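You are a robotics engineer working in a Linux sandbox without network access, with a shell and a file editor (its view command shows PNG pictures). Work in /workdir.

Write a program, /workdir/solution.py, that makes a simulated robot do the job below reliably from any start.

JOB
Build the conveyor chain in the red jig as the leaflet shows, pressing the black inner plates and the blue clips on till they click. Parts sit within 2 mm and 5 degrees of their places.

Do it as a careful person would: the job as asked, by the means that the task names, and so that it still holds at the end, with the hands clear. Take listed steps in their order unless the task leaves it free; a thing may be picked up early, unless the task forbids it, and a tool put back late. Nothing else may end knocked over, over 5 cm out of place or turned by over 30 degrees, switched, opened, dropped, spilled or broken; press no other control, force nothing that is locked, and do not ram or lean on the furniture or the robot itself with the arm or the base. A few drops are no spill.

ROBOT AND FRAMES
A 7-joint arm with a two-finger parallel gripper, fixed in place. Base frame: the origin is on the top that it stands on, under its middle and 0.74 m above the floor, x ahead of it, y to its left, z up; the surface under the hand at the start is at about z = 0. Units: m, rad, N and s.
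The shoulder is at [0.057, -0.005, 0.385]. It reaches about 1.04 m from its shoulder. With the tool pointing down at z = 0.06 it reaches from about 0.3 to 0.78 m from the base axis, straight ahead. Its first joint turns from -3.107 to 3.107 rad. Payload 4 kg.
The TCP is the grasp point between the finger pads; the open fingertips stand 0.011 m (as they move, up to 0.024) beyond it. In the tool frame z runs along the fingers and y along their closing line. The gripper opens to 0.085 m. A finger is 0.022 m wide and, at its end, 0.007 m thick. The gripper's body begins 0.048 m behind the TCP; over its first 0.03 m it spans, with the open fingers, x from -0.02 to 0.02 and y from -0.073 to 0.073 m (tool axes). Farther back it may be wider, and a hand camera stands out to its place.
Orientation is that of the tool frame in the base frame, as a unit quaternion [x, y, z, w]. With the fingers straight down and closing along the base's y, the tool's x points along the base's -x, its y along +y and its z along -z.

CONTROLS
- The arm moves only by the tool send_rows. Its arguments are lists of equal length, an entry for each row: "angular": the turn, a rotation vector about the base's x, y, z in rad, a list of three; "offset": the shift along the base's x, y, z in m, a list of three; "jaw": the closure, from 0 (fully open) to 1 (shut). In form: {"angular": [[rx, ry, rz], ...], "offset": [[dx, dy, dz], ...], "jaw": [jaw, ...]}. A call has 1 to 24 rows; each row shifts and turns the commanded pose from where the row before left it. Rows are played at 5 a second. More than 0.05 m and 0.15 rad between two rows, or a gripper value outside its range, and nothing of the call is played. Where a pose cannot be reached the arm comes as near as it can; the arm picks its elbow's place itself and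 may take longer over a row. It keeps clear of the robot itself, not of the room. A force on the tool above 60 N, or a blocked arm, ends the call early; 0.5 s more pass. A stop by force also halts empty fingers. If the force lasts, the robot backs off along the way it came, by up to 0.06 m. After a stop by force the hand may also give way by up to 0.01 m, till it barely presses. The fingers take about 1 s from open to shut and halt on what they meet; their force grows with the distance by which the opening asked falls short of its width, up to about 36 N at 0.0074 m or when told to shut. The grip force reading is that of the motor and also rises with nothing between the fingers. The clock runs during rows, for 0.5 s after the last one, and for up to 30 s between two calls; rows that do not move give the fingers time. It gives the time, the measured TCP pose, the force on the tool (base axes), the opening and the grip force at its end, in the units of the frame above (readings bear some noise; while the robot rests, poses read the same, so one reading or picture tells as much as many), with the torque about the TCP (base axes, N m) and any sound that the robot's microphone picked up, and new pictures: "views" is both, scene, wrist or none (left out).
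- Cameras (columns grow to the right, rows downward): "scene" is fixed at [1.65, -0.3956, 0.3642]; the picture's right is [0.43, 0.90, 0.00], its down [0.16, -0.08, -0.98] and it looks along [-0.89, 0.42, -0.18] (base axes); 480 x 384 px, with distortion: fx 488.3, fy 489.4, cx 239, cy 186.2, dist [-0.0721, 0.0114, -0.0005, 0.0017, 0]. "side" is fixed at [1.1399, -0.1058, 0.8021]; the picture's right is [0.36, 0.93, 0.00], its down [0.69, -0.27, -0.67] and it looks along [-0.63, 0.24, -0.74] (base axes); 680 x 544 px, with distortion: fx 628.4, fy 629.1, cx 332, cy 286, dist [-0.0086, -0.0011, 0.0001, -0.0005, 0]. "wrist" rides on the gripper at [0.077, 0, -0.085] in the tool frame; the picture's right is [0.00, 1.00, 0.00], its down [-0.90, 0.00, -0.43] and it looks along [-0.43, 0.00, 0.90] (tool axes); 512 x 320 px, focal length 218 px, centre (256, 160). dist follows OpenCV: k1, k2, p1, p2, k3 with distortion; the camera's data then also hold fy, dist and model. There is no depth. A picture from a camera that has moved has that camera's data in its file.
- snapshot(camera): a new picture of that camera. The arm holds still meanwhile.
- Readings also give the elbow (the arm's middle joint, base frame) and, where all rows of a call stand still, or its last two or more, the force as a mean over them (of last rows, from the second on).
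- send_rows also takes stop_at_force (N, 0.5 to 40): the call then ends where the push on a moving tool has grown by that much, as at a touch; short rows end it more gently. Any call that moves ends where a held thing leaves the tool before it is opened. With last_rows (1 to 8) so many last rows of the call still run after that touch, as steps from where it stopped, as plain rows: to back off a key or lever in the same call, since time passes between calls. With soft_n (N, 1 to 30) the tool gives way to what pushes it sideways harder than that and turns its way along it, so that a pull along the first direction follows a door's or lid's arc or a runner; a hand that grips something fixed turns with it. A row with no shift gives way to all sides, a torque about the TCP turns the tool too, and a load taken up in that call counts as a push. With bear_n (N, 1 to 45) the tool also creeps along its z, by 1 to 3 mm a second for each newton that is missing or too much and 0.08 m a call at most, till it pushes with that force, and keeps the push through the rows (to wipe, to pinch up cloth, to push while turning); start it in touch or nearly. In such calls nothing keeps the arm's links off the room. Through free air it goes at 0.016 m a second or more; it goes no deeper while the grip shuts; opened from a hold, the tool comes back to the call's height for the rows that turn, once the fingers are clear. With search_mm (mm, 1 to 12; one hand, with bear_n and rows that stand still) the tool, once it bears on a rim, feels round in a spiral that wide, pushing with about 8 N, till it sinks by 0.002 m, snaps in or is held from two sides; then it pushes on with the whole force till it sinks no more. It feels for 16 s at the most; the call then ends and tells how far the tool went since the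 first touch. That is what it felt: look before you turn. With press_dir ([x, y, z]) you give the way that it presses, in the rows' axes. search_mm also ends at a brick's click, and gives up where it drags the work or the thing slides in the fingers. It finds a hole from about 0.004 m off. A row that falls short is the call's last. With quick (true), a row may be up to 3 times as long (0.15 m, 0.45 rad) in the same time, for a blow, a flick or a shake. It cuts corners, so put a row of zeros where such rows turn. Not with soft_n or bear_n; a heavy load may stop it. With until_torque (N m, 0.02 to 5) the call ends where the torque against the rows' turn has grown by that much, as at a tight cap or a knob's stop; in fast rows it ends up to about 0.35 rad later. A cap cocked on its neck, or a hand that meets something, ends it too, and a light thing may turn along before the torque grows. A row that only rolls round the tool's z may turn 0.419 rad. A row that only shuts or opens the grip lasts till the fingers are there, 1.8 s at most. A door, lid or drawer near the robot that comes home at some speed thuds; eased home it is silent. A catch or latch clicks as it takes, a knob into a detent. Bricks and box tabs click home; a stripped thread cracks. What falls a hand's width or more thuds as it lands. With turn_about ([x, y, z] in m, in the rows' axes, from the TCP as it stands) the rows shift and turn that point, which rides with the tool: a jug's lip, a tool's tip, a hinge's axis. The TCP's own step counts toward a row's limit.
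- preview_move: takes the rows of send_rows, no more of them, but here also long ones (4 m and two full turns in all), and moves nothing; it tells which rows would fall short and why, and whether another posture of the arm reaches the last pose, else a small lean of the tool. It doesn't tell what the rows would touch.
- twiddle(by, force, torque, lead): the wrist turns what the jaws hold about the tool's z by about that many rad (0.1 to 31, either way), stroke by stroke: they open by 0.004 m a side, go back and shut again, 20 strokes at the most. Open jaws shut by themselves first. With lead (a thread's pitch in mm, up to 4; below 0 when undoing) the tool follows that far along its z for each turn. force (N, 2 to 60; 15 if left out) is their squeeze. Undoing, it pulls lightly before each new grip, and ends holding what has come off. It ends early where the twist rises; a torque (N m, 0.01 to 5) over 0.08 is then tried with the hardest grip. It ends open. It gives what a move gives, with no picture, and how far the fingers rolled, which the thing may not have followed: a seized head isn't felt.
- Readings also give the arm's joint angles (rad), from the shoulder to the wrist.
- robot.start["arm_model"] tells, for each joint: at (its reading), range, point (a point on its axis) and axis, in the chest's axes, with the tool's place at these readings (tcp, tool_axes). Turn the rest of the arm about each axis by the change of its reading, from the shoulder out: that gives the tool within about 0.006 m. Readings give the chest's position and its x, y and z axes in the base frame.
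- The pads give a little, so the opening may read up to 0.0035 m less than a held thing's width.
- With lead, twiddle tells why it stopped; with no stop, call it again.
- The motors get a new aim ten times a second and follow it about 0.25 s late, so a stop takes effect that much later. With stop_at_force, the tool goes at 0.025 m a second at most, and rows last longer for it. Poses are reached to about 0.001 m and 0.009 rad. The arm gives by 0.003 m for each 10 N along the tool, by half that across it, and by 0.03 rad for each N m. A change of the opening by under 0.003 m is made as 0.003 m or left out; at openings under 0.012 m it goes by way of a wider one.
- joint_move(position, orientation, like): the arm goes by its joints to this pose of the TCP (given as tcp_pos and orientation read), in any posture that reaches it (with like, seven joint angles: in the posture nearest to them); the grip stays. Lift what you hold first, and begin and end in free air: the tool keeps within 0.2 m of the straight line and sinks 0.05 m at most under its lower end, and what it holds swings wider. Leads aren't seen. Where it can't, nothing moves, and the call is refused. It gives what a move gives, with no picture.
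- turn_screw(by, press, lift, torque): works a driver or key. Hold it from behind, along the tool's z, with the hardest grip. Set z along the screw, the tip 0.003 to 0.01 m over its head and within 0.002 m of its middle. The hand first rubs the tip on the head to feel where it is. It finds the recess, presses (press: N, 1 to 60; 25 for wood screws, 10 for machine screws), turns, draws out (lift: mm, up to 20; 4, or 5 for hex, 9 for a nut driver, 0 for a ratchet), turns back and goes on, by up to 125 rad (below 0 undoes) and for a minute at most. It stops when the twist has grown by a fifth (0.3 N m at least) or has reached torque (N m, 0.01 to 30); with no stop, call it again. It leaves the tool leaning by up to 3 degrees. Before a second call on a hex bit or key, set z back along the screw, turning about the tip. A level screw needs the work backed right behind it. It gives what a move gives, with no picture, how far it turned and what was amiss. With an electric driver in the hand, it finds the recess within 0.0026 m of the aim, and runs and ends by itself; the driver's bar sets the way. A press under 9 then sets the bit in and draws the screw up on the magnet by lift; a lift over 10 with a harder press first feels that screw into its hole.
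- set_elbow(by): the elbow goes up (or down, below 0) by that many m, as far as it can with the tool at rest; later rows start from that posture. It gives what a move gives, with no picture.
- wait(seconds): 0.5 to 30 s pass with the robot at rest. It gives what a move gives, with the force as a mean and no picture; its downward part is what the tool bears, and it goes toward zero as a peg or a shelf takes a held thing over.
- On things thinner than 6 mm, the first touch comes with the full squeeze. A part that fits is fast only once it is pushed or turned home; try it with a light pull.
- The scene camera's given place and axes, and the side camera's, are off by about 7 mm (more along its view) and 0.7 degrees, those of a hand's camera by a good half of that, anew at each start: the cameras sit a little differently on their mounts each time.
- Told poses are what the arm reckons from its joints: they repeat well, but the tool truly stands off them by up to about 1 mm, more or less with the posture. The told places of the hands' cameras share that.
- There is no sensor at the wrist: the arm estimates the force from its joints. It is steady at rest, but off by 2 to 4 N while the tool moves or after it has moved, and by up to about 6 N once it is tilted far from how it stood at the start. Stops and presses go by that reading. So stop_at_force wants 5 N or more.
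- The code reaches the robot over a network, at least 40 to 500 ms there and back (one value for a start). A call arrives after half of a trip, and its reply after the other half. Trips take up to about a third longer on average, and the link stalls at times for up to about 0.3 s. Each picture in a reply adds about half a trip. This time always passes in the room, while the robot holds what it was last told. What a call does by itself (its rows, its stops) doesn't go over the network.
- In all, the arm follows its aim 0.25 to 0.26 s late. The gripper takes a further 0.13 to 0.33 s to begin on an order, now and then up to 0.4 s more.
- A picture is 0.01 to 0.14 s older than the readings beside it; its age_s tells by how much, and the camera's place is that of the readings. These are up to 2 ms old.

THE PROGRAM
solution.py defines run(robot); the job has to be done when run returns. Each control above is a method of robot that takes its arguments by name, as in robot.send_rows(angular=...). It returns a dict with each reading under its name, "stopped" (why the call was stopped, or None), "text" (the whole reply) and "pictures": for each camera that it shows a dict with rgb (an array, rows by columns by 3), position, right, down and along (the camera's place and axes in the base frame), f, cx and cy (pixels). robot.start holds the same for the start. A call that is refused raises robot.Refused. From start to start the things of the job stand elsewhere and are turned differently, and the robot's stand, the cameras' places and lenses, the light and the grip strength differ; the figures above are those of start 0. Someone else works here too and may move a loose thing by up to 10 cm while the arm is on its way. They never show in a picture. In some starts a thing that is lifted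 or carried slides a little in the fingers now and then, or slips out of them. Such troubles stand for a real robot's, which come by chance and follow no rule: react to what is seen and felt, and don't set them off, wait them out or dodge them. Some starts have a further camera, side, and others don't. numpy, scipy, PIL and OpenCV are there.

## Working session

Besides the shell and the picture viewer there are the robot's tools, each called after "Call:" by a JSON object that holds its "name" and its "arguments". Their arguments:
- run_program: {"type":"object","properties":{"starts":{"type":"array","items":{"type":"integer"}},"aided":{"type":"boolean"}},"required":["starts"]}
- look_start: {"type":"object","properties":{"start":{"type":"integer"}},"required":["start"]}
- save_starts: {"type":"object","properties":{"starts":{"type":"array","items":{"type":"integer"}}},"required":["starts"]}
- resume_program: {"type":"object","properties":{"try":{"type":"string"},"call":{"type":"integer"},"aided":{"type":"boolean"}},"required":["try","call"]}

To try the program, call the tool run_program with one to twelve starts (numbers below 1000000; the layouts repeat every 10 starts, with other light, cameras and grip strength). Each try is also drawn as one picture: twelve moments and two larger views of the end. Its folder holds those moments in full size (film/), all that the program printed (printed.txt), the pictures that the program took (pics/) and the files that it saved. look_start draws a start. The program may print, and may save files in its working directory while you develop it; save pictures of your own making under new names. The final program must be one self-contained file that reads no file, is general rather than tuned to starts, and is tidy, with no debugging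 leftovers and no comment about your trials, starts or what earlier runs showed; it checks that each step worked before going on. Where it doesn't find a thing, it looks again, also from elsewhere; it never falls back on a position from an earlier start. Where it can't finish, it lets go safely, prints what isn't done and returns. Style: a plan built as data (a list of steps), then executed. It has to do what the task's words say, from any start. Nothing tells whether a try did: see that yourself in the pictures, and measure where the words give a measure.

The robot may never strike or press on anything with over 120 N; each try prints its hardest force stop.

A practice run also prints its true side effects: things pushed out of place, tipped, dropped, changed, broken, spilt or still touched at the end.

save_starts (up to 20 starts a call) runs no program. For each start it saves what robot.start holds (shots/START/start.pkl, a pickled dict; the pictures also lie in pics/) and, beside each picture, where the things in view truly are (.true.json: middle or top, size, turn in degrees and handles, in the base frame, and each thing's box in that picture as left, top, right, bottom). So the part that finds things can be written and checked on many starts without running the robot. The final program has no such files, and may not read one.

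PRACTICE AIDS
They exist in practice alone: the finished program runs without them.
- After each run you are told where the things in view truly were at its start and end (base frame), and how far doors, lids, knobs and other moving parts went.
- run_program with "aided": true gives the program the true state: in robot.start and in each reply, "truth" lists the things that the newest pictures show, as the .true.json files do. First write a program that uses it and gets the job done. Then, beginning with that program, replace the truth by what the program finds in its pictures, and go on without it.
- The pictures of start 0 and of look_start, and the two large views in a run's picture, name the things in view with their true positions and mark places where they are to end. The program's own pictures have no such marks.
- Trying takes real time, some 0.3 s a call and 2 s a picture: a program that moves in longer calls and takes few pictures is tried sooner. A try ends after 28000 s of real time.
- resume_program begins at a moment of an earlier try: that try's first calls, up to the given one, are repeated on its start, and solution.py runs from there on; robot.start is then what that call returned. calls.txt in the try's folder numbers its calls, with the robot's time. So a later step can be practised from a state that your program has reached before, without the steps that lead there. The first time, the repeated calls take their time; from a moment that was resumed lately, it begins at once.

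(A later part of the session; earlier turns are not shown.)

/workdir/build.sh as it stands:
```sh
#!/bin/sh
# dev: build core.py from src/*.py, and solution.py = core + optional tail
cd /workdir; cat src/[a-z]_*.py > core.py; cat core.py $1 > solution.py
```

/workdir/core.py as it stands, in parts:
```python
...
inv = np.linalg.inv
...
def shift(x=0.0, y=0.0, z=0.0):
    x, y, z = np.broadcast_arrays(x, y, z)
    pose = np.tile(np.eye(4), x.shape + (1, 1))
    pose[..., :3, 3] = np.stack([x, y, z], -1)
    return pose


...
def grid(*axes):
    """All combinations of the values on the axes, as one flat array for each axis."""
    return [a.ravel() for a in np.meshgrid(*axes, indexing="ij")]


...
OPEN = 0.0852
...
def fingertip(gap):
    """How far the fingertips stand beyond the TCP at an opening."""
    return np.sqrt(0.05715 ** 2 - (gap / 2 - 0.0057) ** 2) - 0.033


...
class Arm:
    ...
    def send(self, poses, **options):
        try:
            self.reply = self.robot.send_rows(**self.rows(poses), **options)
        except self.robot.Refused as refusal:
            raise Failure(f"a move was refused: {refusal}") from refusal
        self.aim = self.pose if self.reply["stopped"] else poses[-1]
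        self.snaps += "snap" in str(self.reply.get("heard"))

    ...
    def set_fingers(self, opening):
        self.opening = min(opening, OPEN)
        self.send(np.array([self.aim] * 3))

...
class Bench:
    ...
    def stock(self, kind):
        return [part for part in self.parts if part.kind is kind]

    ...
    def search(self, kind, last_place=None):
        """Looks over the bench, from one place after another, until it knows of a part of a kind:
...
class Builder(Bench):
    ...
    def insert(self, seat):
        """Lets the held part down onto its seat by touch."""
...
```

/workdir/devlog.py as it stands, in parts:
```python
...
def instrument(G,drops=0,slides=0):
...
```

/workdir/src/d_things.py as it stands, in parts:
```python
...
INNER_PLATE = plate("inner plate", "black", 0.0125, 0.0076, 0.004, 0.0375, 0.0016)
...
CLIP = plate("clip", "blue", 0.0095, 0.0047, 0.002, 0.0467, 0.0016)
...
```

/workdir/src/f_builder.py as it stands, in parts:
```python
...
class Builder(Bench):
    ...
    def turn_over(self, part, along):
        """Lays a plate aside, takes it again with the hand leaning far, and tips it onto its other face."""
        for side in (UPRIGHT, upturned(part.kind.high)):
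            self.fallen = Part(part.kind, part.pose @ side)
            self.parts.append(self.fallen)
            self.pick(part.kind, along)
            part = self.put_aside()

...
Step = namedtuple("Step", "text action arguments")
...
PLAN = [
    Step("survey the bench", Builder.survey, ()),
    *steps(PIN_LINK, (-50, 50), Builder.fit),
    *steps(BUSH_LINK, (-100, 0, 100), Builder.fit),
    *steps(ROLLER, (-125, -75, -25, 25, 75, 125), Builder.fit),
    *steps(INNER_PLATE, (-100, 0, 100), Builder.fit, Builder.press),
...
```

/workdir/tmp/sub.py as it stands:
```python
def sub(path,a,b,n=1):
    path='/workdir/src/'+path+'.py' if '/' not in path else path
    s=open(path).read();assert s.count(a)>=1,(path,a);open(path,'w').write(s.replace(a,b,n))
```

```bash
cd /workdir && cat src/d_things*
```

```text
# ---------------------------------------------------------------------------- the things

def circle(radius, x=0.0, count=20):
    """An outline as rows of (x, y, normal x, normal y)."""
    angle = (np.arange(count) + 0.5) * 2 * np.pi / count
    normal = np.c_[np.cos(angle), np.sin(angle)]
    return np.c_[radius * normal + (x, 0), normal]


def rectangle(long, wide, x=0.0, step=0.004):
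    sides = []
    for sign in (-1, 1):
        sides += [(x + a, sign * wide, 0, sign) for a in np.arange(0.003 - long, long - 0.002, step)]
        sides += [(x + sign * long, a, sign, 0) for a in np.arange(0.003 - wide, wide - 0.002, step / 2)]
    return np.array(sides)


def stadium(radius, count=28):
    ends = circle(radius, count=count)
    ends[:, 0] += PITCH / 2 * np.sign(ends[:, 2])
    along = np.linspace(-0.022, 0.022, count // 3)
    return np.r_[ends, [(x, side * radius, 0, side) for x in along for side in (-1, 1)]]


def pair(radius, count=20):
    return np.r_[circle(radius, -PITCH / 2, count), circle(radius, PITCH / 2, count)]


def hollow(outline):
    return outline * (1, 1, -1, -1)


def at_height(outline, z):
    return np.c_[outline[:, :2], np.full(len(outline), z)]


def rim(outline, z, when=ALWAYS):
    return np.c_[at_height(outline, z), outline[:, 2:], np.full(len(outline), when)]


def wall(outline, low, high):
    """The edges of an upright wall that stand out against what is behind it."""
    return np.r_[rim(outline, low, FACING), rim(outline, high, AVERTED)]


def patch(xs, ys, z):
    x, y = grid(xs, ys)
    return np.c_[x, y, np.full(len(x), z)]


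PITCH = 0.05
JIG_TOP, STEEL_TOP, CHAIN_TOP = 0.012, 0.0168, 0.052
JIG_OUTLINE = wall(rectangle(0.155, 0.03), 0.0, JIG_TOP)
JIG_EDGES = np.r_[JIG_OUTLINE, rim(rectangle(0.1423, 0.022), STEEL_TOP, AVERTED)]
POCKET_EDGES = np.concatenate([rim(hollow(rectangle(0.0385, 0.0137, x)), STEEL_TOP, AVERTED)
                               for x in (-PITCH, PITCH)])
JIG_SOLIDS = (
    [((-0.155, 0.155), (-0.03, 0.03), (0, JIG_TOP))]
    + [((-0.1423, 0.1423), y, (0, STEEL_TOP)) for y in ((-0.022, -0.0137), (0.0137, 0.022))]
    + [(x, (-0.022, 0.022), (0, STEEL_TOP)) for x in ((-0.1423, -0.0885), (-0.0115, 0.0115), (0.0885, 0.1423))]
    + [((x - 0.004, x + 0.004), (-0.004, 0.004), (0, 0.029)) for x in (-0.125, 0.125)]
)
JIG_PATTERN = [
    ("red", at_height(rectangle(0.149, 0.0265, step=0.016), JIG_TOP)),
    ("red", patch((-0.08, -0.05, -0.02, 0.02, 0.05, 0.08), (-0.006, 0.006), JIG_TOP)),
    ("grey", patch((-0.135, -0.115, -0.097, 0.0, 0.097, 0.115, 0.135), (-0.012, 0.012), STEEL_TOP)),
    ("table", at_height(rectangle(0.167, 0.042, step=0.025), 0.006)),
]

CARD_SLOPE = turn("x", np.radians(60))
CARD_PATTERN = [
    ("other", carry(CARD_SLOPE, patch(np.linspace(-0.2, 0.2, 9), (0.008, 0.06, 0.15), 0))),
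    ("other", carry(CARD_SLOPE, patch((-0.2, 0.2), np.linspace(0.01, 0.15, 6), 0))),
    ("table", patch(np.linspace(-0.2, 0.2, 9), (-0.008,), 0)),
    ("table", carry(CARD_SLOPE, patch((-0.224, 0.224), np.linspace(0.01, 0.15, 6), 0))),
]

BOARD_HALF, BOARD_TOP, RAIL_HALF, RAIL_TOP = 0.1, 0.008, 0.0355, 0.018
BOARD_PATTERN = [
    ("other", at_height(rectangle(0.094, 0.094, step=0.03), BOARD_TOP)),
    ("wood", patch(np.linspace(-0.085, 0.085, 6), np.linspace(-0.085, 0.085, 6), BOARD_TOP)),
    ("table", at_height(rectangle(0.107, 0.107, step=0.03), 0.003)),
]

ACROSS, LENGTHWISE, ANY_WAY = 0.0, np.pi / 2, None
UPRIGHT = np.eye(4)
LEVEL = 0.997       # the cosine of the largest tilt that counts as none
BEVEL = 0.001


@dataclass(eq=False)
class Grip:
    """A way to hold a part. The fingers come down the z axis of a frame that lies in the part."""
    frame: np.ndarray
    closing: float      # the turn of the closing line from that frame's y
    width: float        # between the pads
    tips: float         # the height of the fingertips in that frame
    top: float          # and that of the top of what they hold
    cost: float = 0.0
    span: float = 0.0   # half of the length of flat faces, which the pads may meet anywhere


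@dataclass(eq=False)
class Kind:
    """A kind of part. Its frame has x along it and z up from the middle of its underside."""
    name: str
    long: float         # half of its length and width
    wide: float
    high: float
    seat: float         # the height of its underside in the jig, before any press
    play: float         # this near its seat, it is surely on its posts
    pattern: list       # its colours from above, its colours from all sides, and its edges
    skin: list
    edges: np.ndarray
    grips: list
    post: float = 0.0   # the radius of a link's two posts

    def surroundings(self, colour):
        """The pattern of the part standing free on something of a colour."""
        outline = circle(0.021, count=12) if self.long == self.wide else stadium(self.wide + 0.005, 12)
        return self.pattern + [(colour, at_height(outline, min(self.high / 2, 0.004)))]


def upturned(high):
    """The frame of a plate that has been turned over where it lies."""
    return shift(z=high) @ turn("x", np.pi)


def plate_face(radius, z):
    return np.r_[patch((-0.013, 0.0, 0.013), (-0.6 * radius, 0.0, 0.6 * radius), z),
                 patch((-PITCH / 2, PITCH / 2), (-0.8 * radius, 0.8 * radius), z),
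                 patch((-PITCH / 2 - 0.8 * radius, PITCH / 2 + 0.8 * radius), (0.0,), z)]


def facing(points, normals=(0, 0, 0)):
    return np.c_[points, np.broadcast_to(normals, points.shape)]


def plate_skin(radius, z):
    return facing(np.r_[at_height(stadium(radius - 0.0015, 16), z), patch((-0.012, 0.0, 0.012), (-0.003, 0.003), z)])


def link(name, colour, post, high, seat, play, edges):
    pattern = [(colour, plate_face(0.0125, 0.004)), ("other", at_height(pair(0.8 * post, 6), high))]
    posts = np.concatenate([at_height(pair(0.7 * post, 4), z) for z in (0.6 * high, high - 0.002)])
    skin = [(colour, plate_skin(0.0125, 0.002)), ("other", facing(posts))]
    grips = [Grip(UPRIGHT, LENGTHWISE, PITCH + 2 * post, 0.007, high),
             *(Grip(shift(x), ANY_WAY, 2 * post, 0.007, high, 1.0) for x in (-PITCH / 2, PITCH / 2)),
             Grip(upturned(0.004), LENGTHWISE, 0.075, -0.004, 0.004, 6.0),
             *(Grip(shift(z=0.002) @ turn("x", angle), ACROSS, 0.004, -0.004, 0.0125, 6.0, 0.009)
               for angle in (-np.pi / 2, np.pi / 2))]
    return Kind(name, 0.0375, 0.0125, high, seat, play, pattern, skin, edges, grips, post)


def roller(radius, high, seat, play):
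    pattern = [("white", at_height(circle(0.0095, count=10), high)), ("dim", at_height(circle(0.003, count=5), high))]
    ring, bore, side = circle(0.0097, count=12), circle(0.004, count=6), circle(radius - 0.0007, count=14)
    ends = ((0.0, (0, 0, -1)), (high, (0, 0, 1)))
    skin = [("white", np.concatenate([facing(at_height(ring, z), normal) for z, normal in ends])),
            ("dim", np.concatenate([facing(at_height(bore, z), normal) for z, normal in ends])),
            ("grey", np.concatenate([facing(at_height(side, z), at_height(side[:, 2:], 0)) for z in (0.001, high - 0.001)]))]
    edges = np.r_[wall(circle(radius, count=36), BEVEL, high - BEVEL / 2), rim(hollow(circle(0.0078, count=28)), high)]
    grips = [Grip(UPRIGHT, ANY_WAY, 2 * radius, 0.003, high),
             Grip(shift(-radius, 0, high / 2) @ turn("y", np.pi / 2), LENGTHWISE, high, 0.003, 2 * radius, 6.0)]
    return Kind("roller", radius, radius, high, seat, play, pattern, skin, edges, grips)


def plate(name, colour, radius, hole, high, seat, play):
    holes = hollow(pair(hole, 14))
    edges = np.r_[wall(stadium(radius - 0.0001), BEVEL, high - BEVEL / 2), wall(holes, BEVEL, high)]
    if colour == "yellow":                  # its bright face stands out against its own dark walls
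        edges = np.r_[edges, rim(stadium(radius - 0.0005), high, FACING), rim(holes, high, FACING)]
    grips = [Grip(UPRIGHT, ACROSS, 2 * radius, -high, high, span=0.009)]
    if PITCH / 2 + radius > RAIL_HALF:      # its ends overhang the rail
        grips.append(Grip(UPRIGHT, LENGTHWISE, PITCH + 2 * radius, -0.0045, high, 8.0))
    grips.append(Grip(upturned(high), ACROSS, 2 * radius, -high, high, span=0.009))
    return Kind(name, PITCH / 2 + radius, radius, high, seat, play, [(colour, plate_face(radius, high))],
                [(colour, plate_skin(radius, high / 2))], edges, grips)


PIN_LINK = link("pin link", "yellow", 0.0045, 0.04, JIG_TOP, 0.002,
                np.r_[wall(stadium(0.0124), 0.0007, 0.0035), rim(stadium(0.0119), 0.004, FACING),
                      rim(pair(0.0045, 12), 0.0385, AVERTED)])
PIN_TIPS = np.r_[rim(pair(0.0045, 24), 0.0385), rim(pair(0.003, 16), 0.04)]
BUSH_LINK = link("bush link", "black", 0.0075, 0.024, 0.016, 0.008,
                 np.r_[wall(stadium(0.0124), 0.0007, 0.0035), rim(pair(0.0073), 0.0238, AVERTED),
                       rim(hollow(pair(0.0048, 14)), 0.024)])
ROLLER = roller(0.0115, 0.016, 0.02, 0.008)
INNER_PLATE = plate("inner plate", "black", 0.0125, 0.0076, 0.004, 0.0375, 0.0016)
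OUTER_PLATE = plate("outer plate", "yellow", 0.0125, 0.0047, 0.004, 0.0403, 0.006)
CLIP = plate("clip", "blue", 0.0095, 0.0047, 0.002, 0.0467, 0.0016)
LOOSE_KINDS, BOARD_KINDS = (PIN_LINK, BUSH_LINK, ROLLER), (INNER_PLATE, OUTER_PLATE, CLIP)


@dataclass(eq=False)
class Part:
    kind: Kind
    pose: np.ndarray

    @property
    def level(self):
        return self.pose[2, 2] > LEVEL

    @property
    def centre(self):
        return place_of(self.pose @ shift(z=self.kind.high / 2))

    @property
    def box(self):
        kind = self.kind
        return Box((-kind.long, kind.long), (-kind.wide, kind.wide), (0, kind.high), self.pose)

    @property
    def boxes(self):
        """Its shape more closely: a link is a plate and two posts."""
        kind, around = self.kind, (-self.kind.post, self.kind.post)
        if not kind.post:
            return [self.box]
        posts = [Box(around, around, (0, kind.high), self.pose @ shift(x)) for x in (-PITCH / 2, PITCH / 2)]
        return [Box((-kind.long, kind.long), (-kind.wide, kind.wide), (0, 0.004), self.pose)] + posts

    @property
    def rail(self):
        """What a plate rests on while it lies on the board."""
        half = self.kind.wide - 0.004
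        return Box((-RAIL_HALF, RAIL_HALF), (-half, half), (BOARD_TOP - RAIL_TOP, 0), self.pose)

    @property
    def balls(self):
        outline = rectangle(self.kind.long - 0.002, self.kind.wide - 0.002, step=0.02)
        points = carry(self.pose, np.r_[at_height(outline, 0.002), at_height(outline, self.kind.high - 0.002)])
        return np.c_[points, np.full(len(points), 0.002)]


def spun(poses, yaws):
    return (poses[:, None] @ turn("z", yaws)).reshape(-1, 4, 4)


def find_jig(view):
    """The pose of the empty jig, or None."""
    poses = spots(view, "grey", STEEL_TOP, 0.008)
    poses = poses[match([view], [("red", at_height(circle(0.027), JIG_TOP))], poses)[0] > 0.15]
    pose, score = best_match([view], JIG_PATTERN, spun(poses, np.arange(0, np.pi, 0.06)), (0.008, 0.06))
    return pose if score > 0.2 else None


def calibrate(views, jig):
    """From pictures of the empty jig from many sides: the jig's pose, the camera's true pose in its
    told frame, and how well they fit. Each told pose may be a little off as well."""
    spread = np.r_[0.01, 0.01, 0.05, 0.0003, [0.004] * 3, [0.008] * 3, [0.0004] * 3 * len(views)]

    def model(state):
        x = state * spread
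        return [view.pose @ inv(view.told @ nudge(x[4:10])) @ shift(*slack) @ jig @ flat(*x[:4])
                for view, slack in zip(views, x[10:].reshape(-1, 3))]

    rough, _ = fit_model(views, JIG_OUTLINE[::SUB], model, 0 * spread, (16, 12, 8, 5, 3), "ground")
    state, share = fit_model(views, np.r_[JIG_EDGES, POCKET_EDGES][::SUB], model, rough, (3, 3, 2, 1.5, 1, 1, 1))
    x = state * spread
    return jig @ flat(*x[:4]), nudge(x[4:10]), share


SUB = 3
def find_card(views, jig):
    """The pose of the lower edge of the leaflet, which stands beside the jig; or None."""
    side, x, y, yaw = grid((0, np.pi), np.arange(-0.24, 0.25, 0.02), np.arange(0.13, 0.42, 0.015),
                           np.arange(-0.48, 0.5, 0.08))
    pose, score = best_match(views, CARD_PATTERN, jig @ turn("z", side) @ flat(x, y, yaw), (0.02, 0.08))
    return pose if score > 0.5 else None


def find_board(views):
    """The pose of the wooden board that the plates lie on, or None."""
    poses = np.concatenate([spots(view, "wood", BOARD_TOP, 0.01) for view in views])
    poses = poses[match(views, [("table", at_height(circle(0.15), 0))], poses)[0] > 0.4]
    pose, score = best_match(views, BOARD_PATTERN, spun(poses, np.arange(0, np.pi / 2, 0.08)), (0.01, 0.08))
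    return pose if score > 0.35 else None


def find_parts(view, kind, z, ground, allowed):
    """The parts of a kind that a picture shows standing at a height, each with its merit."""
    pattern = kind.surroundings(ground)
    colour, face = pattern[0]
    poses = shift(z=z) @ spots(view, "other" if kind is ROLLER else colour, z + face[0, 2], 0.003)
    poses = poses[allowed(place_of(poses))]
    ring = [(ground, at_height(circle(kind.wide + 0.012, count=12), face[0, 2]))]
    poses = poses[match([view], ring, poses)[0] > 0.25]
    poses = spun(poses, np.zeros(1) if kind is ROLLER else np.arange(0, np.pi, 0.2))
    score, sight = match([view], pattern, poses)
    likely = (score > 0.3) & (sight > 0.5)
    poses, score, found = poses[likely], score[likely], []
    while len(poses):
        rough, value = best_match([view], pattern, poses[[score.argmax()]], (0.003, 0.2), rounds=2)
        spread = (0.003, 0.003, 0.0005, 0, 0, 0.1 * (kind is not ROLLER))
        pose, share = fit_edges([view], kind.edges, rough, spread, (2, 1.5, 1, 1))
        if value > 0.42 and share > 0.45 and match([view], pattern, pose)[1] > 0.75:
            found.append((value * share * np.sqrt(kind.long), Part(kind, pose)))
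        others = apart(poses, rough) > kind.long + 0.005
        others[score.argmax()] = False
        poses, score = poses[others], score[others]
    return found


def appraise(view, kind, pose, spread):
    """A part as a picture has it near the pose where it is expected, and how much of it is there."""
    pose, share = fit_edges([view], kind.edges, pose, np.multiply(spread, (1, 1, 1, 1, 1, kind is not ROLLER)))
    return Part(kind, pose), share * np.sqrt(match([view], kind.pattern[:1], pose)[0])


def has_moved(views, part):
    """Whether some pictures show that a part is not where it was."""
    kind = part.kind
    _, share = fit_edges(views, kind.edges, part.pose, (0.0015, 0.0015, 0.0005, 0, 0, 0.03))
    return share < 0.55 and match(views, kind.pattern[:1], part.pose)[1] > 0.9


def rocked(seat):
    """A pin link's seat, and the two poses in which it would ride on an edge of its pocket."""
    side = np.array([0, -1, 1])
    return seat @ shift(0, 0.002 * side, 0.0024 * side ** 2) @ turn("x", 0.19 * side)


def pins_upright(view, seat):
    """Whether the tips of the pins show where a link that lies flat in its pocket has them."""
    shares = [fit_edges([view], PIN_TIPS, pose, (0.001, 0.001, 0.0005, 0, 0, 0))[1] for pose in rocked(seat)]
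    return np.argmax(shares) == 0


RESTING_TILTS = (0.0, 0.0, np.pi / 2, 1.8, np.pi)      # upright, on the side and upturned


def colour_cloud(views, colour, place):
    """The points round a place that have a colour in most pictures, each with a weight that is low
    amid a wide stretch of that colour."""
    around = np.arange(-0.14, 0.14, 0.004)
    points = np.stack(grid(place[0] + around, place[1] + around, np.arange(0.002, 0.06, 0.004)), 1)
    found, amid, seen = 0.0, 0.0, 1e-6
    for view in views:
        pixels = view.pixels(carry(inv(view.pose), points))
        clear = sample(view.clear, pixels)
        found = found + clear * sample(view.colours[colour], pixels)
        amid = amid + clear * sample(cv2.blur(view.colours[colour], (51, 51)), pixels)
        seen = seen + clear
    keep = found > np.maximum(0.6 * seen, 1.5)
    return points[keep], (1.01 - amid[keep] / seen[keep]) ** 6


def find_fallen(views, kind, place, solids, likely=()):
    """The best account of a part that lies anyhow near a place, among some boxes, or at one of some
    likely poses: its score and the part."""
    solids = [box for box in solids if box.distance(place) < 0.3]
    supports = [TABLE] + [box for box in solids if box.top < 0.06]
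    colour, face, hull = kind.skin[0][0], kind.skin[0][1][:, :3], kind.edges[::3, :3]
    origin = shift(z=-face[:, 2].mean())

    def merit(centred):
        poses = centred @ origin
        free = (distance(carry(poses, face[::3]) + (0, 0, 0.002), solids + [TABLE]) > 0).mean(1)
        borne = ramp(distance(carry(poses, hull), supports).min(1), 0.012, 0.003)
        return likeness(views, kind.skin, hull, poses) * free ** 3 * borne

    points, weights = colour_cloud(views, colour, place)
    weights *= distance(points, solids + [TABLE]) > 0
    poses = np.reshape(likely, (-1, 4, 4))
    if weights.any():
        random = np.random.default_rng(0)
        yaws, spins = random.uniform(0, 2 * np.pi, (2, 80000))
        tilts = np.arccos(random.uniform(-1, 1, len(yaws)))
        tilts[30000:], spins[30000:] = random.choice(RESTING_TILTS, 50000), 0.0
        tries = shift(*random.choice(points, len(yaws), p=weights / weights.sum()).T)
        tries = tries @ turn("z", yaws) @ turn("x", tilts) @ turn("z", spins)
        score, sight = match(views, [(colour, face[::2])], tries @ origin)
        tries = tries[np.argsort(-score * ramp(sight, 0, 2))[:15000]]
        tries = climb(merit, distinct(tries, merit(tries), 80), np.array([0.004] * 3 + [0.3] * 3))
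        poses = np.concatenate([poses, distinct(tries, merit(tries), 16) @ origin])
    fits = [fit_edges(views, kind.edges, pose, [0.002] * 3 + [0.1] * 3) for pose in poses]
    scored = [(share * merit(pose[None] @ inv(origin))[0] ** 0.5, settled(kind, pose)) for pose, share in fits]
    return max(scored, key=lambda entry: entry[0], default=(0.0, None))


def settled(kind, pose):
    """A part at a fitted pose: as upright as its symmetry allows, and level if it is nearly so."""
    middle = shift(z=kind.high / 2)
    pose = pose @ middle
    if pose[2, 2] < 0 and not kind.post:
        pose = pose @ turn("x", np.pi)
    if kind is ROLLER:
        pose = pose @ turn("z", np.arctan2(pose[2, 1], pose[2, 0]))
    floors = [z + kind.high / 2 for z in (0.0, BOARD_TOP) if abs(z + kind.high / 2 - pose[2, 3]) < 0.0015]
    if pose[2, 2] > (0.985 if floors else LEVEL):
        pose = flat(*place_of(pose)[:2], yaw_of(pose), floors[0] if floors else pose[2, 3])
    return Part(kind, pose @ inv(middle))
```

```bash
cd /workdir && cat src/e_bench*; cat tail_dev.py tail_drop.py tail_juggle.py; cat tmp/sub.py
```

```text
# ---------------------------------------------------------------------------- the bench

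LITTER = Box((-2, 2), (-2, 2), (-1, 0.043))     # the table with whatever stands on it
BENCH_REACH = (0.58, 0.4)                       # how far along and across from the jig its parts may lie
CARRY_HEIGHT = 0.068                            # of the underside of a part that is on its way


def raised(pose, z):
    return shift(z=np.maximum(z - pose[..., 2, 3], 0.0)) @ pose


def lookout(toward, yaw=0.0, pitch=0.3):
    """A pose high over the table, in the direction of another, where the arm can turn freely."""
    return flat(*SHOULDER[:2], bearing(toward)) @ shift(0.40, 0, 0.42) @ hand(yaw, pitch)


class Bench:
    """What is known of the bench, and the moves through free air that build and use this knowledge."""

    def __init__(self, robot):
        self.arm = Arm(robot)
        self.mount = np.eye(4)      # the camera's true pose, from its told pose
        self.green = self.jig = self.board = self.card = None
        self.walls = [Box((-2, 2), (-2, 2), (0, 0.28))]     # until the leaflet is known: stay above it
        self.screens = list(STAND)
        self.fixtures = []          # the boxes of the jig and of bare rails
        self.parts = []             # those that still lie about
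        self.placed = []            # those in the jig
        self.held = None            # the part in the fingers, with its pose in the tool frame
        self.fallen = None          # the part that was last tracked down

    def jig_box(self, half_width=0.03):
        return Box((-0.155, 0.155), (-half_width, half_width), (0, CHAIN_TOP), self.jig)

    def board_box(self, top=BOARD_TOP):
        return Box((-BOARD_HALF, BOARD_HALF), (-BOARD_HALF, BOARD_HALF), (0, top), self.board)

    def beside_jig(self, along, across=0.0):
        return place_of(self.jig @ shift(along, across))

    def stock(self, kind):
        return [part for part in self.parts if part.kind is kind]

    def solids(self, but=None):
        """The boxes of all that stands on the table."""
        parts = [part for part in self.parts + self.placed if part is not but]
        rails = [part.rail for part in parts if self.on_rail(part)]
        return STAND + self.walls + [self.board_box()] + self.fixtures + rails + [box for part in parts for box in part.boxes]

    def room(self, poses):
        """How far the hand and what it holds stay from everything, on a move through free air."""
        balls = list(hand_balls(self.arm.gap)) + ([self.held.balls] if self.held else [])
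        boxes = STAND + self.walls + [LITTER] + ([] if self.jig is None else [self.jig_box()])
        return clearance(poses, np.concatenate(balls), boxes)

    def route(self, start, goal):
        """The lowest free path from one pose to another, or None."""
        margin = min(0.012, self.room(np.array([start, goal])).min() - 0.002)
        for z in (0.0, 0.11, 0.14, 0.18, 0.24, 0.32, 0.38):
            leave, arrive = raised(start, z), raised(goal, z)
            direct = line(leave, arrive)
            middle = direct[len(direct) // 2]
            for push in (0.0, 0.08, -0.08, 0.16):
                via = shift(push * np.cos(bearing(middle)), push * np.sin(bearing(middle))) @ middle
                path = lines([start, leave, via, arrive, goal])
                if self.room(path).min() > margin and np.isfinite(postures(path)[1]).all():
                    return path
        return None

    def go(self, poses, cost):
        """Goes to the cheapest of some poses that can be reached, at worst by way of the lookout,
        and tells which it is."""
        choice = np.argsort(cost)[:min(12, np.isfinite(cost).sum())]
        for detour, index in product(([], [lookout(self.arm.aim)]), choice):
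            stops = [self.arm.aim, *detour, poses[index]]
            paths = [self.route(start, goal) for start, goal in zip(stops, stops[1:])]
            if all(path is not None for path in paths):
                self.arm.travel(np.concatenate(paths))
                return index
        raise Failure("there is no free way for the hand")

    def go_to(self, pose):
        self.go(pose[None], np.zeros(1))

    def look(self):
        """A new picture from where the hand is."""
        view = View(self.arm.picture(), self.arm.pose, self.arm.gap, self.green)
        view.pose = view.told @ self.mount
        view.screen(self.screens)
        if self.green is None:
            self.green = view.green
        return view

    def look_at(self, point, distance, yaw=None, pitch=0.3, earlier=()):
        """Looks at a point, with the hand set about as asked, and not from where earlier views were taken."""
        yaw = bearing(shift(*point)) if yaw is None else yaw
        yaws, pitches = grid(yaw + np.linspace(-np.pi, np.pi, 17)[1:], pitch + np.linspace(-1.0, 0.8, 13))
        poses = shift(*point) @ hand(yaws, pitches) @ shift(*-LENS - distance * GAZE)
        joints, cost = postures(poses)
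        cost += (yaws - yaw) ** 2 + 4 * (pitches - pitch) ** 2
        cost += 6 * ramp(joints[:, 5], 0.4, 0.0) + 6 * ramp(joints[:, 0], 1.3, 1.7)
        for view in earlier:
            cost += 8 * ramp(np.linalg.norm(carry(poses, LENS[None])[:, 0] - view.eye, axis=1), 0.14, 0.04)
        self.go(poses, np.where(self.room(poses) > 0.015, cost, np.inf))
        return self.look()

    def look_round(self, place, earlier=()):
        """Some earlier views, and new ones of a place from four sides."""
        views = list(earlier)
        for yaw, pitch in ((-1.4, -0.25), (0, 0.85), (0, -0.25), (1.4, -0.25)):
            with suppress(Failure):
                views.append(self.look_at(place, 0.22, bearing(shift(*place)) + yaw, pitch, views))
        return views or [self.look()]

    def unwind(self):
        """If the arm is twisted or cornered, sets it right, high over the jig."""
        arm, joints, high = self.arm, self.arm.joints, lookout(self.jig)
        twisted = abs(joints[4]) > 1.4 and joints[5] < 0.1 or abs(joints[2]) > 1.4 or np.isinf(strain(joints))
        if not twisted and self.route(arm.aim, high) is not None:
            return
        for goal in (high, raised(arm.aim, 0.32)):
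            with suppress(Failure):
                if arm.aim[2, 3] < 0.3:
                    self.go_to(goal)
        if arm.aim[2, 3] < 0.15 or not arm.swing(high):
            stages = np.linspace(arm.joints, postures(high)[0], 13)
            room = self.room(tool_at(stages))
            if room.min() > min(0.05, room[0] - 0.002):
                for joints in stages[1:]:
                    arm.swing(tool_at(joints), joints)

    def sight_jig(self):
        """Rises, turns the camera outward and looks round until it has the jig."""
        arm = self.arm
        arm.move(raised(arm.aim, 0.40))
        arm.swing(lookout(arm.aim))
        for yaw, pitch in ((0, 0.3), (0.8, 0.6), (-0.8, 0.6), (0, -0.2), (1.4, 0.5), (-1.4, 0.5)):
            arm.move(lookout(arm.aim, yaw, pitch), rest=2)
            jig = find_jig(self.look())
            if jig is not None:
                view = self.look_at(place_of(jig), 0.43)
                jig = find_jig(view)
            if jig is not None:
                self.jig = jig @ turn("z", np.pi * (np.cos(yaw_of(jig) - bearing(jig)) < 0))
                return view
        raise Failure("the jig is not to be seen")

    def calibrate_camera(self):
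        """Looks closely at the empty jig from several sides, to learn its pose and the camera's."""
        self.walls = [Box((-1, 1), across, (0, 0.28), self.jig) for across in ((0.19, 1), (-1, -0.19))]
        sides = ((0, 1.57, 0.45), (0.06, 1.57, -0.1), (-0.06, 1.57, -0.1), (0, 0, 0.1),
                 (-0.06, -1.57, -0.1), (0.06, -1.57, -0.1), (0, -1.57, 0.45))
        views = [self.look_at(self.beside_jig(along), 0.2, yaw_of(self.jig) + yaw, pitch) for along, yaw, pitch in sides]
        jig, mount, share = calibrate(views, self.jig)
        if share < 0.85:
            raise Failure("the jig could not be measured")
        self.jig, self.mount = jig, mount

    def survey(self):
        """Finds the jig, the leaflet, the board and the parts."""
        views = [self.sight_jig()] + [self.look_at(self.beside_jig(along), 0.43) for along in (0.27, -0.27)]
        self.calibrate_camera()
        for view in views:
            view.pose = view.told @ self.mount
        elsewhere = [(0, 0.15), (0, -0.15), (0.4, 0), (-0.4, 0)]
        while (card := find_card(views, self.jig)) is None or (board := find_board(views)) is None:
            if not elsewhere:
                raise Failure("the leaflet or the board with the plates is not to be seen")
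            views.append(self.look_at(self.beside_jig(*elsewhere.pop()), 0.48))
        leaflet, above_foot = (Box((-0.22, 0.22), (low, 0.31), (-0.2, 0.005), card @ CARD_SLOPE) for low in (0, 0.035))
        self.board, self.card = board, card
        self.walls = [leaflet, Box((-1, 1), (0.22, 1), (0, 0.6), card)]
        self.screens = STAND + [above_foot]
        self.fixtures = [Box(*extent, self.jig) for extent in JIG_SOLIDS]
        for view in views:
            view.screen(self.screens)
            self.take_stock(view, PIN_LINK)

    def on_bench(self, points):
        near_jig = (np.abs(carry(inv(self.jig), points)[:, :2]) < BENCH_REACH).all(1)
        return near_jig & (self.jig_box().distance(points) > 0.005)

    def on_board(self, points):
        return self.board_box(top=0.1).distance(points) == 0

    def on_table(self, points):
        return self.on_bench(points) & ~self.on_board(points)

    def on_rail(self, part):
        return abs(part.pose[2, 3] - RAIL_TOP) < 0.002 and self.on_board(part.centre)

    def take_stock(self, view, wanted):
        """Enters the parts that a picture shows, and strikes out those that have gone from their places."""
        loose = LOOSE_KINDS if wanted in LOOSE_KINDS else BOARD_KINDS
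        found = [f for kind in loose for f in find_parts(view, kind, 0.0, "table", self.on_table)]
        found += [f for kind in BOARD_KINDS for f in find_parts(view, kind, RAIL_TOP, "ground", self.on_board)]
        seen = []
        for _, part in sorted(found, key=lambda f: -f[0]):
            if not any(other.box.hides(view.eye, view.eye + 2 * (part.centre - view.eye)) for other in seen):
                seen.append(part)

        def still_there(part):
            score, sight = match([view], part.kind.surroundings("ground"), part.pose)
            replaced = any(apart(part.pose, new.pose) < 0.02 for new in seen)
            return not replaced and (score > 0.15 or sight < 0.9)

        self.parts = [part for part in self.parts if still_there(part)] + seen
        return seen

    def spot_fallen(self, views, kind, places, likely=(), left_out=()):
        """For each place, the score and the part that some pictures show best near it. Parts that
        are accounted for are left out of the pictures."""
        known = self.parts + [part for part in self.placed if part.kind is kind]
        for view in views:
            view.screen(self.screens + [box for part in known for box in part.boxes] + list(left_out))
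        return [find_fallen(views, kind, place, self.solids(), likely) for place in places]

    def track_down(self, kind, place, likely=()):
        """Looks all round a place for a part that may lie anyhow, if in doubt twice. Gives it, or None."""
        views = self.look_round(place)
        self.parts = [part for part in self.parts      # what fell may have knocked others off their places
                      if np.linalg.norm(part.centre - place) > 0.12 or not has_moved(views, part)]
        score, part = self.spot_fallen(views, kind, [place], likely)[0]
        self.note("fallen", kind=kind.name, place=place, pose=None if part is None else part.pose, score=score, views=views, solids=self.solids(), likely=likely)
        if score > 0.22 and (score < 0.52 or np.linalg.norm(part.centre - place) > 0.08):
            place = part.centre
            score, part = self.spot_fallen(self.look_round(place, views), kind, [place], likely)[0]
            self.note("fallen", kind=kind.name, place=place, pose=None if part is None else part.pose, score=score, views=views, solids=self.solids(), likely=likely)
        self.fallen = part if score > 0.42 else None
        return self.fallen

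    def search(self, kind, last_place=None):
        """Looks over the bench, from one place after another, until it knows of a part of a kind:
        first for one that stands as it should, then for one that has fallen over or rolled away."""
        tiles = [self.beside_jig(along, across) for along in (0, 0.2, -0.2, 0.4, -0.4) for across in (-0.14, 0.14)]
        places = [last_place] * (last_place is not None) + [place_of(self.board)] * (kind in BOARD_KINDS) + tiles
        views = []
        while places and not self.stock(kind):
            with suppress(Failure):
                views.append(self.look_at(places.pop(0), 0.3))
                board = find_board(views[-1:])
                self.board = self.board if board is None else board
                self.take_stock(views[-1], kind)
        if views and not self.stock(kind):
            hints = self.spot_fallen(views, kind, tiles, left_out=[self.jig_box(half_width=0.02)])
            for score, part in sorted(hints, key=lambda hint: -hint[0])[:4]:
                if score > 0.15 and all(np.linalg.norm(part.centre - place) > 0.08 for place in places):
                    places.append(part.centre)
            places += [place_of(edge @ shift(along)) for edge in (self.card, self.jig) for along in (-0.1, 0.1)]
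        while places and not self.stock(kind):
            self.parts += filter(None, [self.track_down(kind, places.pop(0))])
        if not self.stock(kind):
            raise Failure(f"no {kind.name} is to be seen")



# ---- dev tail
__import__('sys').path.insert(0,'/workdir')
import devlog
run=devlog.instrument(globals())


# ---- dev tail
__import__('sys').path.insert(0,'/workdir')
import devlog
ATTEMPTS=6
run=devlog.instrument(globals(),drops=dict(pin=.15,bush=.1,roller=.1,inner=.25,outer=.3,clip=.3),slides=0.05)


# ---- dev tail: drops parts again and again, and gets them back
__import__('sys').path.insert(0,'/workdir')
import devlog,time
_rng=np.random.default_rng(int(time.time()*1000)%2**31)
def _get(b,kind,along):
    b.fetch(Part(kind,b.seats(kind,along)[0]),along)
    if b.origin is None: b.origin=place_of(b.arm.aim@b.held.pose)*(1,1,0)
    b.go_to(raised(b.arm.aim,0.09));b.check_grip()
def _drop(b,kind,along):
    a=b.arm;r=_rng.random();c=place_of(a.aim@b.held.pose)
    for _ in range(20):
        if kind in BOARD_KINDS:
            way=b.beside_jig(_rng.uniform(-.1,.1))-b.origin;way/=np.linalg.norm(way);p=b.origin+way*(0 if r<.35 else _rng.uniform(0,.17))+np.r_[_rng.normal(size=2)*.004,0]
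        elif r<.35: p=c+np.r_[_rng.normal(size=2)*.02,0]
        else: p=b.beside_jig(_rng.uniform(-.19,.19),_rng.uniform(-.07,.07))
        goal=shift(p[0]-c[0],p[1]-c[1],CARRY_HEIGHT+.002-(a.aim@b.held.pose)[2,3])@a.aim
        goal=shift(*place_of(goal))@turn('z',_rng.normal()*.25)@shift(*-place_of(goal))@goal
        if b.room(goal[None])[0]>.012 and np.isfinite(postures(goal)[1]) and b.route(a.aim,goal) is not None: break
    else: goal=a.aim
    b.go_to(goal);b.check_grip();th=_rng.uniform(0,7);way=shift(*np.multiply((np.cos(th),np.sin(th)),_rng.choice([0,.01,.02])))
    poses=np.array([np.linalg.matrix_power(way,k)@goal for k in (0,1,2,3)]);rows=a.rows(poses);rows['jaw']=[float(ramp(a.gap+.012,OPEN,0))]*4
    a.reply=a.robot.send_rows(**rows);a.aim=poses[-1];a.set_fingers(a.gap+.006);a.set_fingers(0);b.recover(True)
def run(robot):
    b=Builder(robot)
    if not carry_out(b,PLAN[0]): return
    kinds=list(KINDS);_rng.shuffle(kinds)
    b.hidden=[]
    for kind in kinds:
        b.origin=None
        for n in range(CYCLES):
            if not carry_out(b,Step('get %s %d'%(kind.name,n),_get,(kind,.05))): b.recover(False);b.astray=None;b.misses=[];print('LOST');break
            try:
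                if n<CYCLES-1: carry_out(b,Step('drop',lambda b,*a:b.held and _drop(b,*a),(kind,.05)))
                else: part=b.put_aside();b.parts.append(part);b.astray=None
            except Failure: b.recover(False)
KINDS=BOARD_KINDS;CYCLES=3
run=devlog.instrument(globals())
def sub(path,a,b,n=1):
    path='/workdir/src/'+path+'.py' if '/' not in path else path
    s=open(path).read();assert s.count(a)>=1,(path,a);open(path,'w').write(s.replace(a,b,n))
```

```bash
cd /workdir && cat devlog.py && cat > tmp/p4.py <<'EOF'
import sys; sys.path.insert(0,'/workdir/tmp')
from sub import sub
sub('b_arm','''    def set_fingers(self, opening):
        self.opening = min(opening, OPEN)
        self.send(np.array([self.aim] * 3))
''','''    def set_fingers(self, opening, back=0.0):
        """Opens or closes the fingers, and meanwhile draws the tool back by some way."""
        self.opening = min(opening, OPEN)
        self.send(np.array([self.aim @ shift(z=-back)] * 3))
''')
sub('f_builder','''        in_hand = inv(arm.pose) @ part.pose
        if lies_flat:                                           # the fingers grow longer as they close
            back = shift(z=min(fingertip(arm.gap) + 0.001 - fingertip(self.grip.width), 0.0))
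            arm.aim, in_hand = arm.aim @ back, inv(back) @ in_hand
        arm.set_fingers(self.grip.width - 0.009)
''','''        growth = fingertip(self.grip.width) - fingertip(arm.gap)        # of the fingers as they close
        back = max(growth - 0.001, 0.0) * lies_flat
        in_hand = shift(z=back) @ inv(arm.pose) @ part.pose
        arm.set_fingers(self.grip.width - 0.009, back)
''')
EOF
python tmp/p4.py && ./build.sh tail_dev.py && python -c "
import core,numpy as np
print(core.grid(np.arange(2),(0,1),0))"
```

```text
"dev only: wraps the robot and logs every call"
import pickle,time,numpy as np,cv2
class Logged:
    def __init__(s,robot):
        s._r=robot;s.start=robot.start;s.Refused=robot.Refused;s.arm=None;s.t0=time.time();s.log=[];s._add('start',{},robot.start)
    def _add(s,name,kw,r):
        d={k:v for k,v in r.items() if k!='pictures'}
        if r.get('pictures') and 'wrist' in r['pictures']:
            p=dict(r['pictures']['wrist']);p['png']=cv2.imencode('.png',p.pop('rgb'))[1];d['wrist']=p
        s.log.append(dict(name=name,kw=kw,reply=d,aim=None if s.arm is None else s.arm.aim.copy(),clock=time.time()-s.t0))
    def __getattr__(s,name):
        f=getattr(s._r,name)
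        def g(*a,**kw):
            r=f(*a,**kw);s._add(name,kw,r);return r
        return g
    def note(s,**kw): s.log.append(dict(name='note',**kw))
    def save(s):
        pickle.dump(s.log,open('log.pkl','wb'));print('real time %.0f s, calls %d'%(time.time()-s.t0,len(s.log)))
def read(path):
    log=pickle.load(open(path+'/log.pkl','rb'))
    for e in log:
        p=e.get('reply',{}).get('wrist')
        if p: p['rgb']=cv2.imdecode(p['png'],1)
    return log
def instrument(G,drops=0,slides=0):
    "wraps run(): logs calls and notes to log.pkl, and a text trace to trace.txt"
    import traceback
    plain=G['run'];B=G['Builder'];init=B.__init__
    def fmt(v):
        if isinstance(v,np.ndarray) and v.ndim==1 and len(v) in(3,6): return str((v*1000).round(1).tolist())
        if isinstance(v,np.ndarray) and v.ndim==2: return '.'
        if isinstance(v,(float,np.floating)): return '%.2f'%v
        if isinstance(v,tuple): return '('+','.join(fmt(x) for x in v)+')'
        return str(v)
    def run(robot):
        robot=Logged(robot);T=open('trace.txt','w')
        def say(s,txt): T.write('%3d %5.0f %s\n'%(sum('reply' in e for e in robot.log)-1,s.arm.reply['t'],txt));T.flush()
        def ini(s,r): init(s,r);robot.arm=s.arm;robot.b=s
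        def note(s,tag,**kw):
            v=kw.pop('view',None);kw.pop('views',None);so=kw.pop('solids',None)
            if 'prior' in kw: kw['d']=G['offset'](np.linalg.inv(kw['prior'])@kw['pose'])
            robot.note(tag=tag,jig=s.jig,mount=s.mount,solids=so and [(w.half,w.into) for w in so],**kw)
            if tag=='fallen':
                robot.log[-1]['placed']=[p.centre for p in s.placed];robot.log[-1]['known']=[(p.kind.name,p.pose) for p in s.parts];kw.pop('likely')
                if kw['pose'] is not None: kw['at']=(np.linalg.inv(s.jig)@kw['pose'])[:3,3];kw['tilt']=np.degrees(np.arccos(min(1,kw['pose'][2,2])))
                if kw['pose'] is not None:
                    tr=[e['reply']['truth'] for e in robot.log if e.get('reply',{}).get('truth') and 'wrist' in e['reply']][-4:];c=G['Part'](next(k for k in G['LOOSE_KINDS']+G['BOARD_KINDS'] if k.name==kw['kind']),kw['pose']).centre
                    tr=[t for T_ in tr for t in T_ if kw['kind'] in t['name'].replace('nylon ','') and np.linalg.norm(t['centre']-c)<.02]
                    if tr: kw['true']='%.1fmm,%d'%(np.linalg.norm(tr[-1]['centre']-c)*1e3,tr[-1]['tilt'])
                kw['place']=(np.linalg.inv(s.jig)@np.r_[kw['place'],1])[:3]
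            say(s,'   '+tag+' '+' '.join(k+'='+fmt(x) for k,x in kw.items() if k not in('prior','pose')))
        B.__init__=ini;B.note=note
        def wrap(name,after=None):
            f=getattr(B,name)
            def g(s,*a,**kw):
                try: r=f(s,*a,**kw)
                except G['Failure'] as e: say(s,' !! %s: %s'%(name,e));raise
                if after: say(s,' '+after(s,r))
                return r
            setattr(B,name,g)
        q=lambda s:'q=%s ideal=%s'%(np.round(s.arm.reply['joint angles'],1).tolist(),G['postures'](s.arm.aim)[0].round(1).tolist())
        def st(s,r):
            robot.note(tag='survey',jig=s.jig,mount=s.mount,board=s.board,walls=[(w.half,w.into) for w in s.walls],parts=[(p.kind.name,p.pose) for p in s.parts])
            return 'survey '+' '.join(k.name[:4]+str(sum(p.kind is k for p in s.parts)) for k in G['LOOSE_KINDS']+G['BOARD_KINDS'])
        wrap('survey',st);G['PLAN'][0]=G['PLAN'][0]._replace(action=B.survey)
        wrap('approach',lambda s,g:'grasp at %s cost %.1f grip %d pitch %.1f direct %d %s'%(g.part.pose[:3,3].round(3).tolist(),g.cost,g.part.kind.grips.index(g.grip),np.arcsin(g.hold[2,0]),g.direct,q(s)))
        wrap('put_aside',lambda s,r:'put aside');wrap('recover');wrap('drag',lambda s,r:'DRAG '+s.arm.reply['text'][:0])
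        co=G['carry_out']
        def carry_out(b,step,**kw):
            robot.step=step;say(b,step.text);return co(b,step,**kw)
        G['carry_out']=carry_out
        if drops:
            A=G['Arm'];fo=A.follow;rng=np.random.default_rng(int(time.time()*1000)%2**31)
            def follow(a,poses,*ar,**kw):
                b=robot.b
                if b.held is not None and not b.slipped() and len(poses)>2 and rng.random()<drops.get(b.held.kind.name.split()[0],0)*min(1,len(poses)/10) and getattr(b,'ndrop',{}).get(robot.step.text,0)<2:
                    n=rng.integers(2,min(len(poses),20)+1)
                    if (poses[n-1]@b.held.pose)[2,3]>.04:
                        rows=a.rows(poses[:n]);j=float(G['ramp'](a.gap+.012,G['OPEN'],0))
                        for k in (-1,-2): rows['jaw'][k]=j
                        a.reply=robot.send_rows(**rows);a.aim=poses[n-1];a.set_fingers(a.gap+.006);a.set_fingers(0)
                        b.ndrop=getattr(b,'ndrop',{});b.ndrop[robot.step.text]=b.ndrop.get(robot.step.text,0)+1
                        raise G['Failure']('DROP injected')
                return fo(a,poses,*ar,**kw)
            A.follow=follow
        if slides:
            ta=B.take_aim;rs=np.random.default_rng(int(time.time()*1000)%2**31)
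            def take_aim(s,along):
                if rs.random()<slides and not getattr(s.held,'slid',0):
                    d,a,w=rs.uniform(0,.008),rs.normal()*.002,rs.normal()*.06;T=s.arm.pose
                    s.held.pose=np.linalg.inv(T)@G['shift'](z=d)@T@G['shift'](a)@G['turn']('y',w)@s.held.pose;s.held.slid=1;say(s,' !! SLIDE injected %.1f %.1f %.2f'%(d*1e3,a*1e3,w))
                return ta(s,along)
            B.take_aim=take_aim
        import builtins
        def pr(*a): say(robot.b,' ## '+' '.join(map(str,a)));'Not done' in str(a) and builtins.print(' '.join(map(str,a))[:80])
        G['print']=pr
        try: plain(robot)
        except Exception: traceback.print_exc(file=T);traceback.print_exc(limit=-2)
        finally: T.close();robot.save()
    return run
[array([0, 0, 1, 1]), array([0, 1, 0, 1]), array([0, 0, 0, 0])]
```

```bash
cd /workdir && cat > tail_flip.py <<'EOF'


# ---- dev tail: turns some plates upside down before they are fitted
__import__('sys').path.insert(0,'/workdir')
import devlog,time
_rng=np.random.default_rng(int(time.time()*1000)%2**31)
def _flip(b,kind,along):
    if getattr(b,'flipped',None)==(kind,along): return
    b.flipped=(kind,along)
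    if _rng.random()>(.4 if kind is INNER_PLATE else .6): return
    b.search(kind);part=b.stock(kind)[0];b.parts.remove(part);print('FLIP');b.turn_over(part,along);print('FLIPPED')
_plan=[]
for _s in PLAN:
    if _s.text.startswith('fit') and _s.arguments[0] in (INNER_PLATE,CLIP): _plan.append(Step('flip',_flip,_s.arguments))
    _plan.append(_s)
PLAN[:]=_plan
run=devlog.instrument(globals())
EOF
./build.sh tail_flip.py
```

```text
(no output)
```

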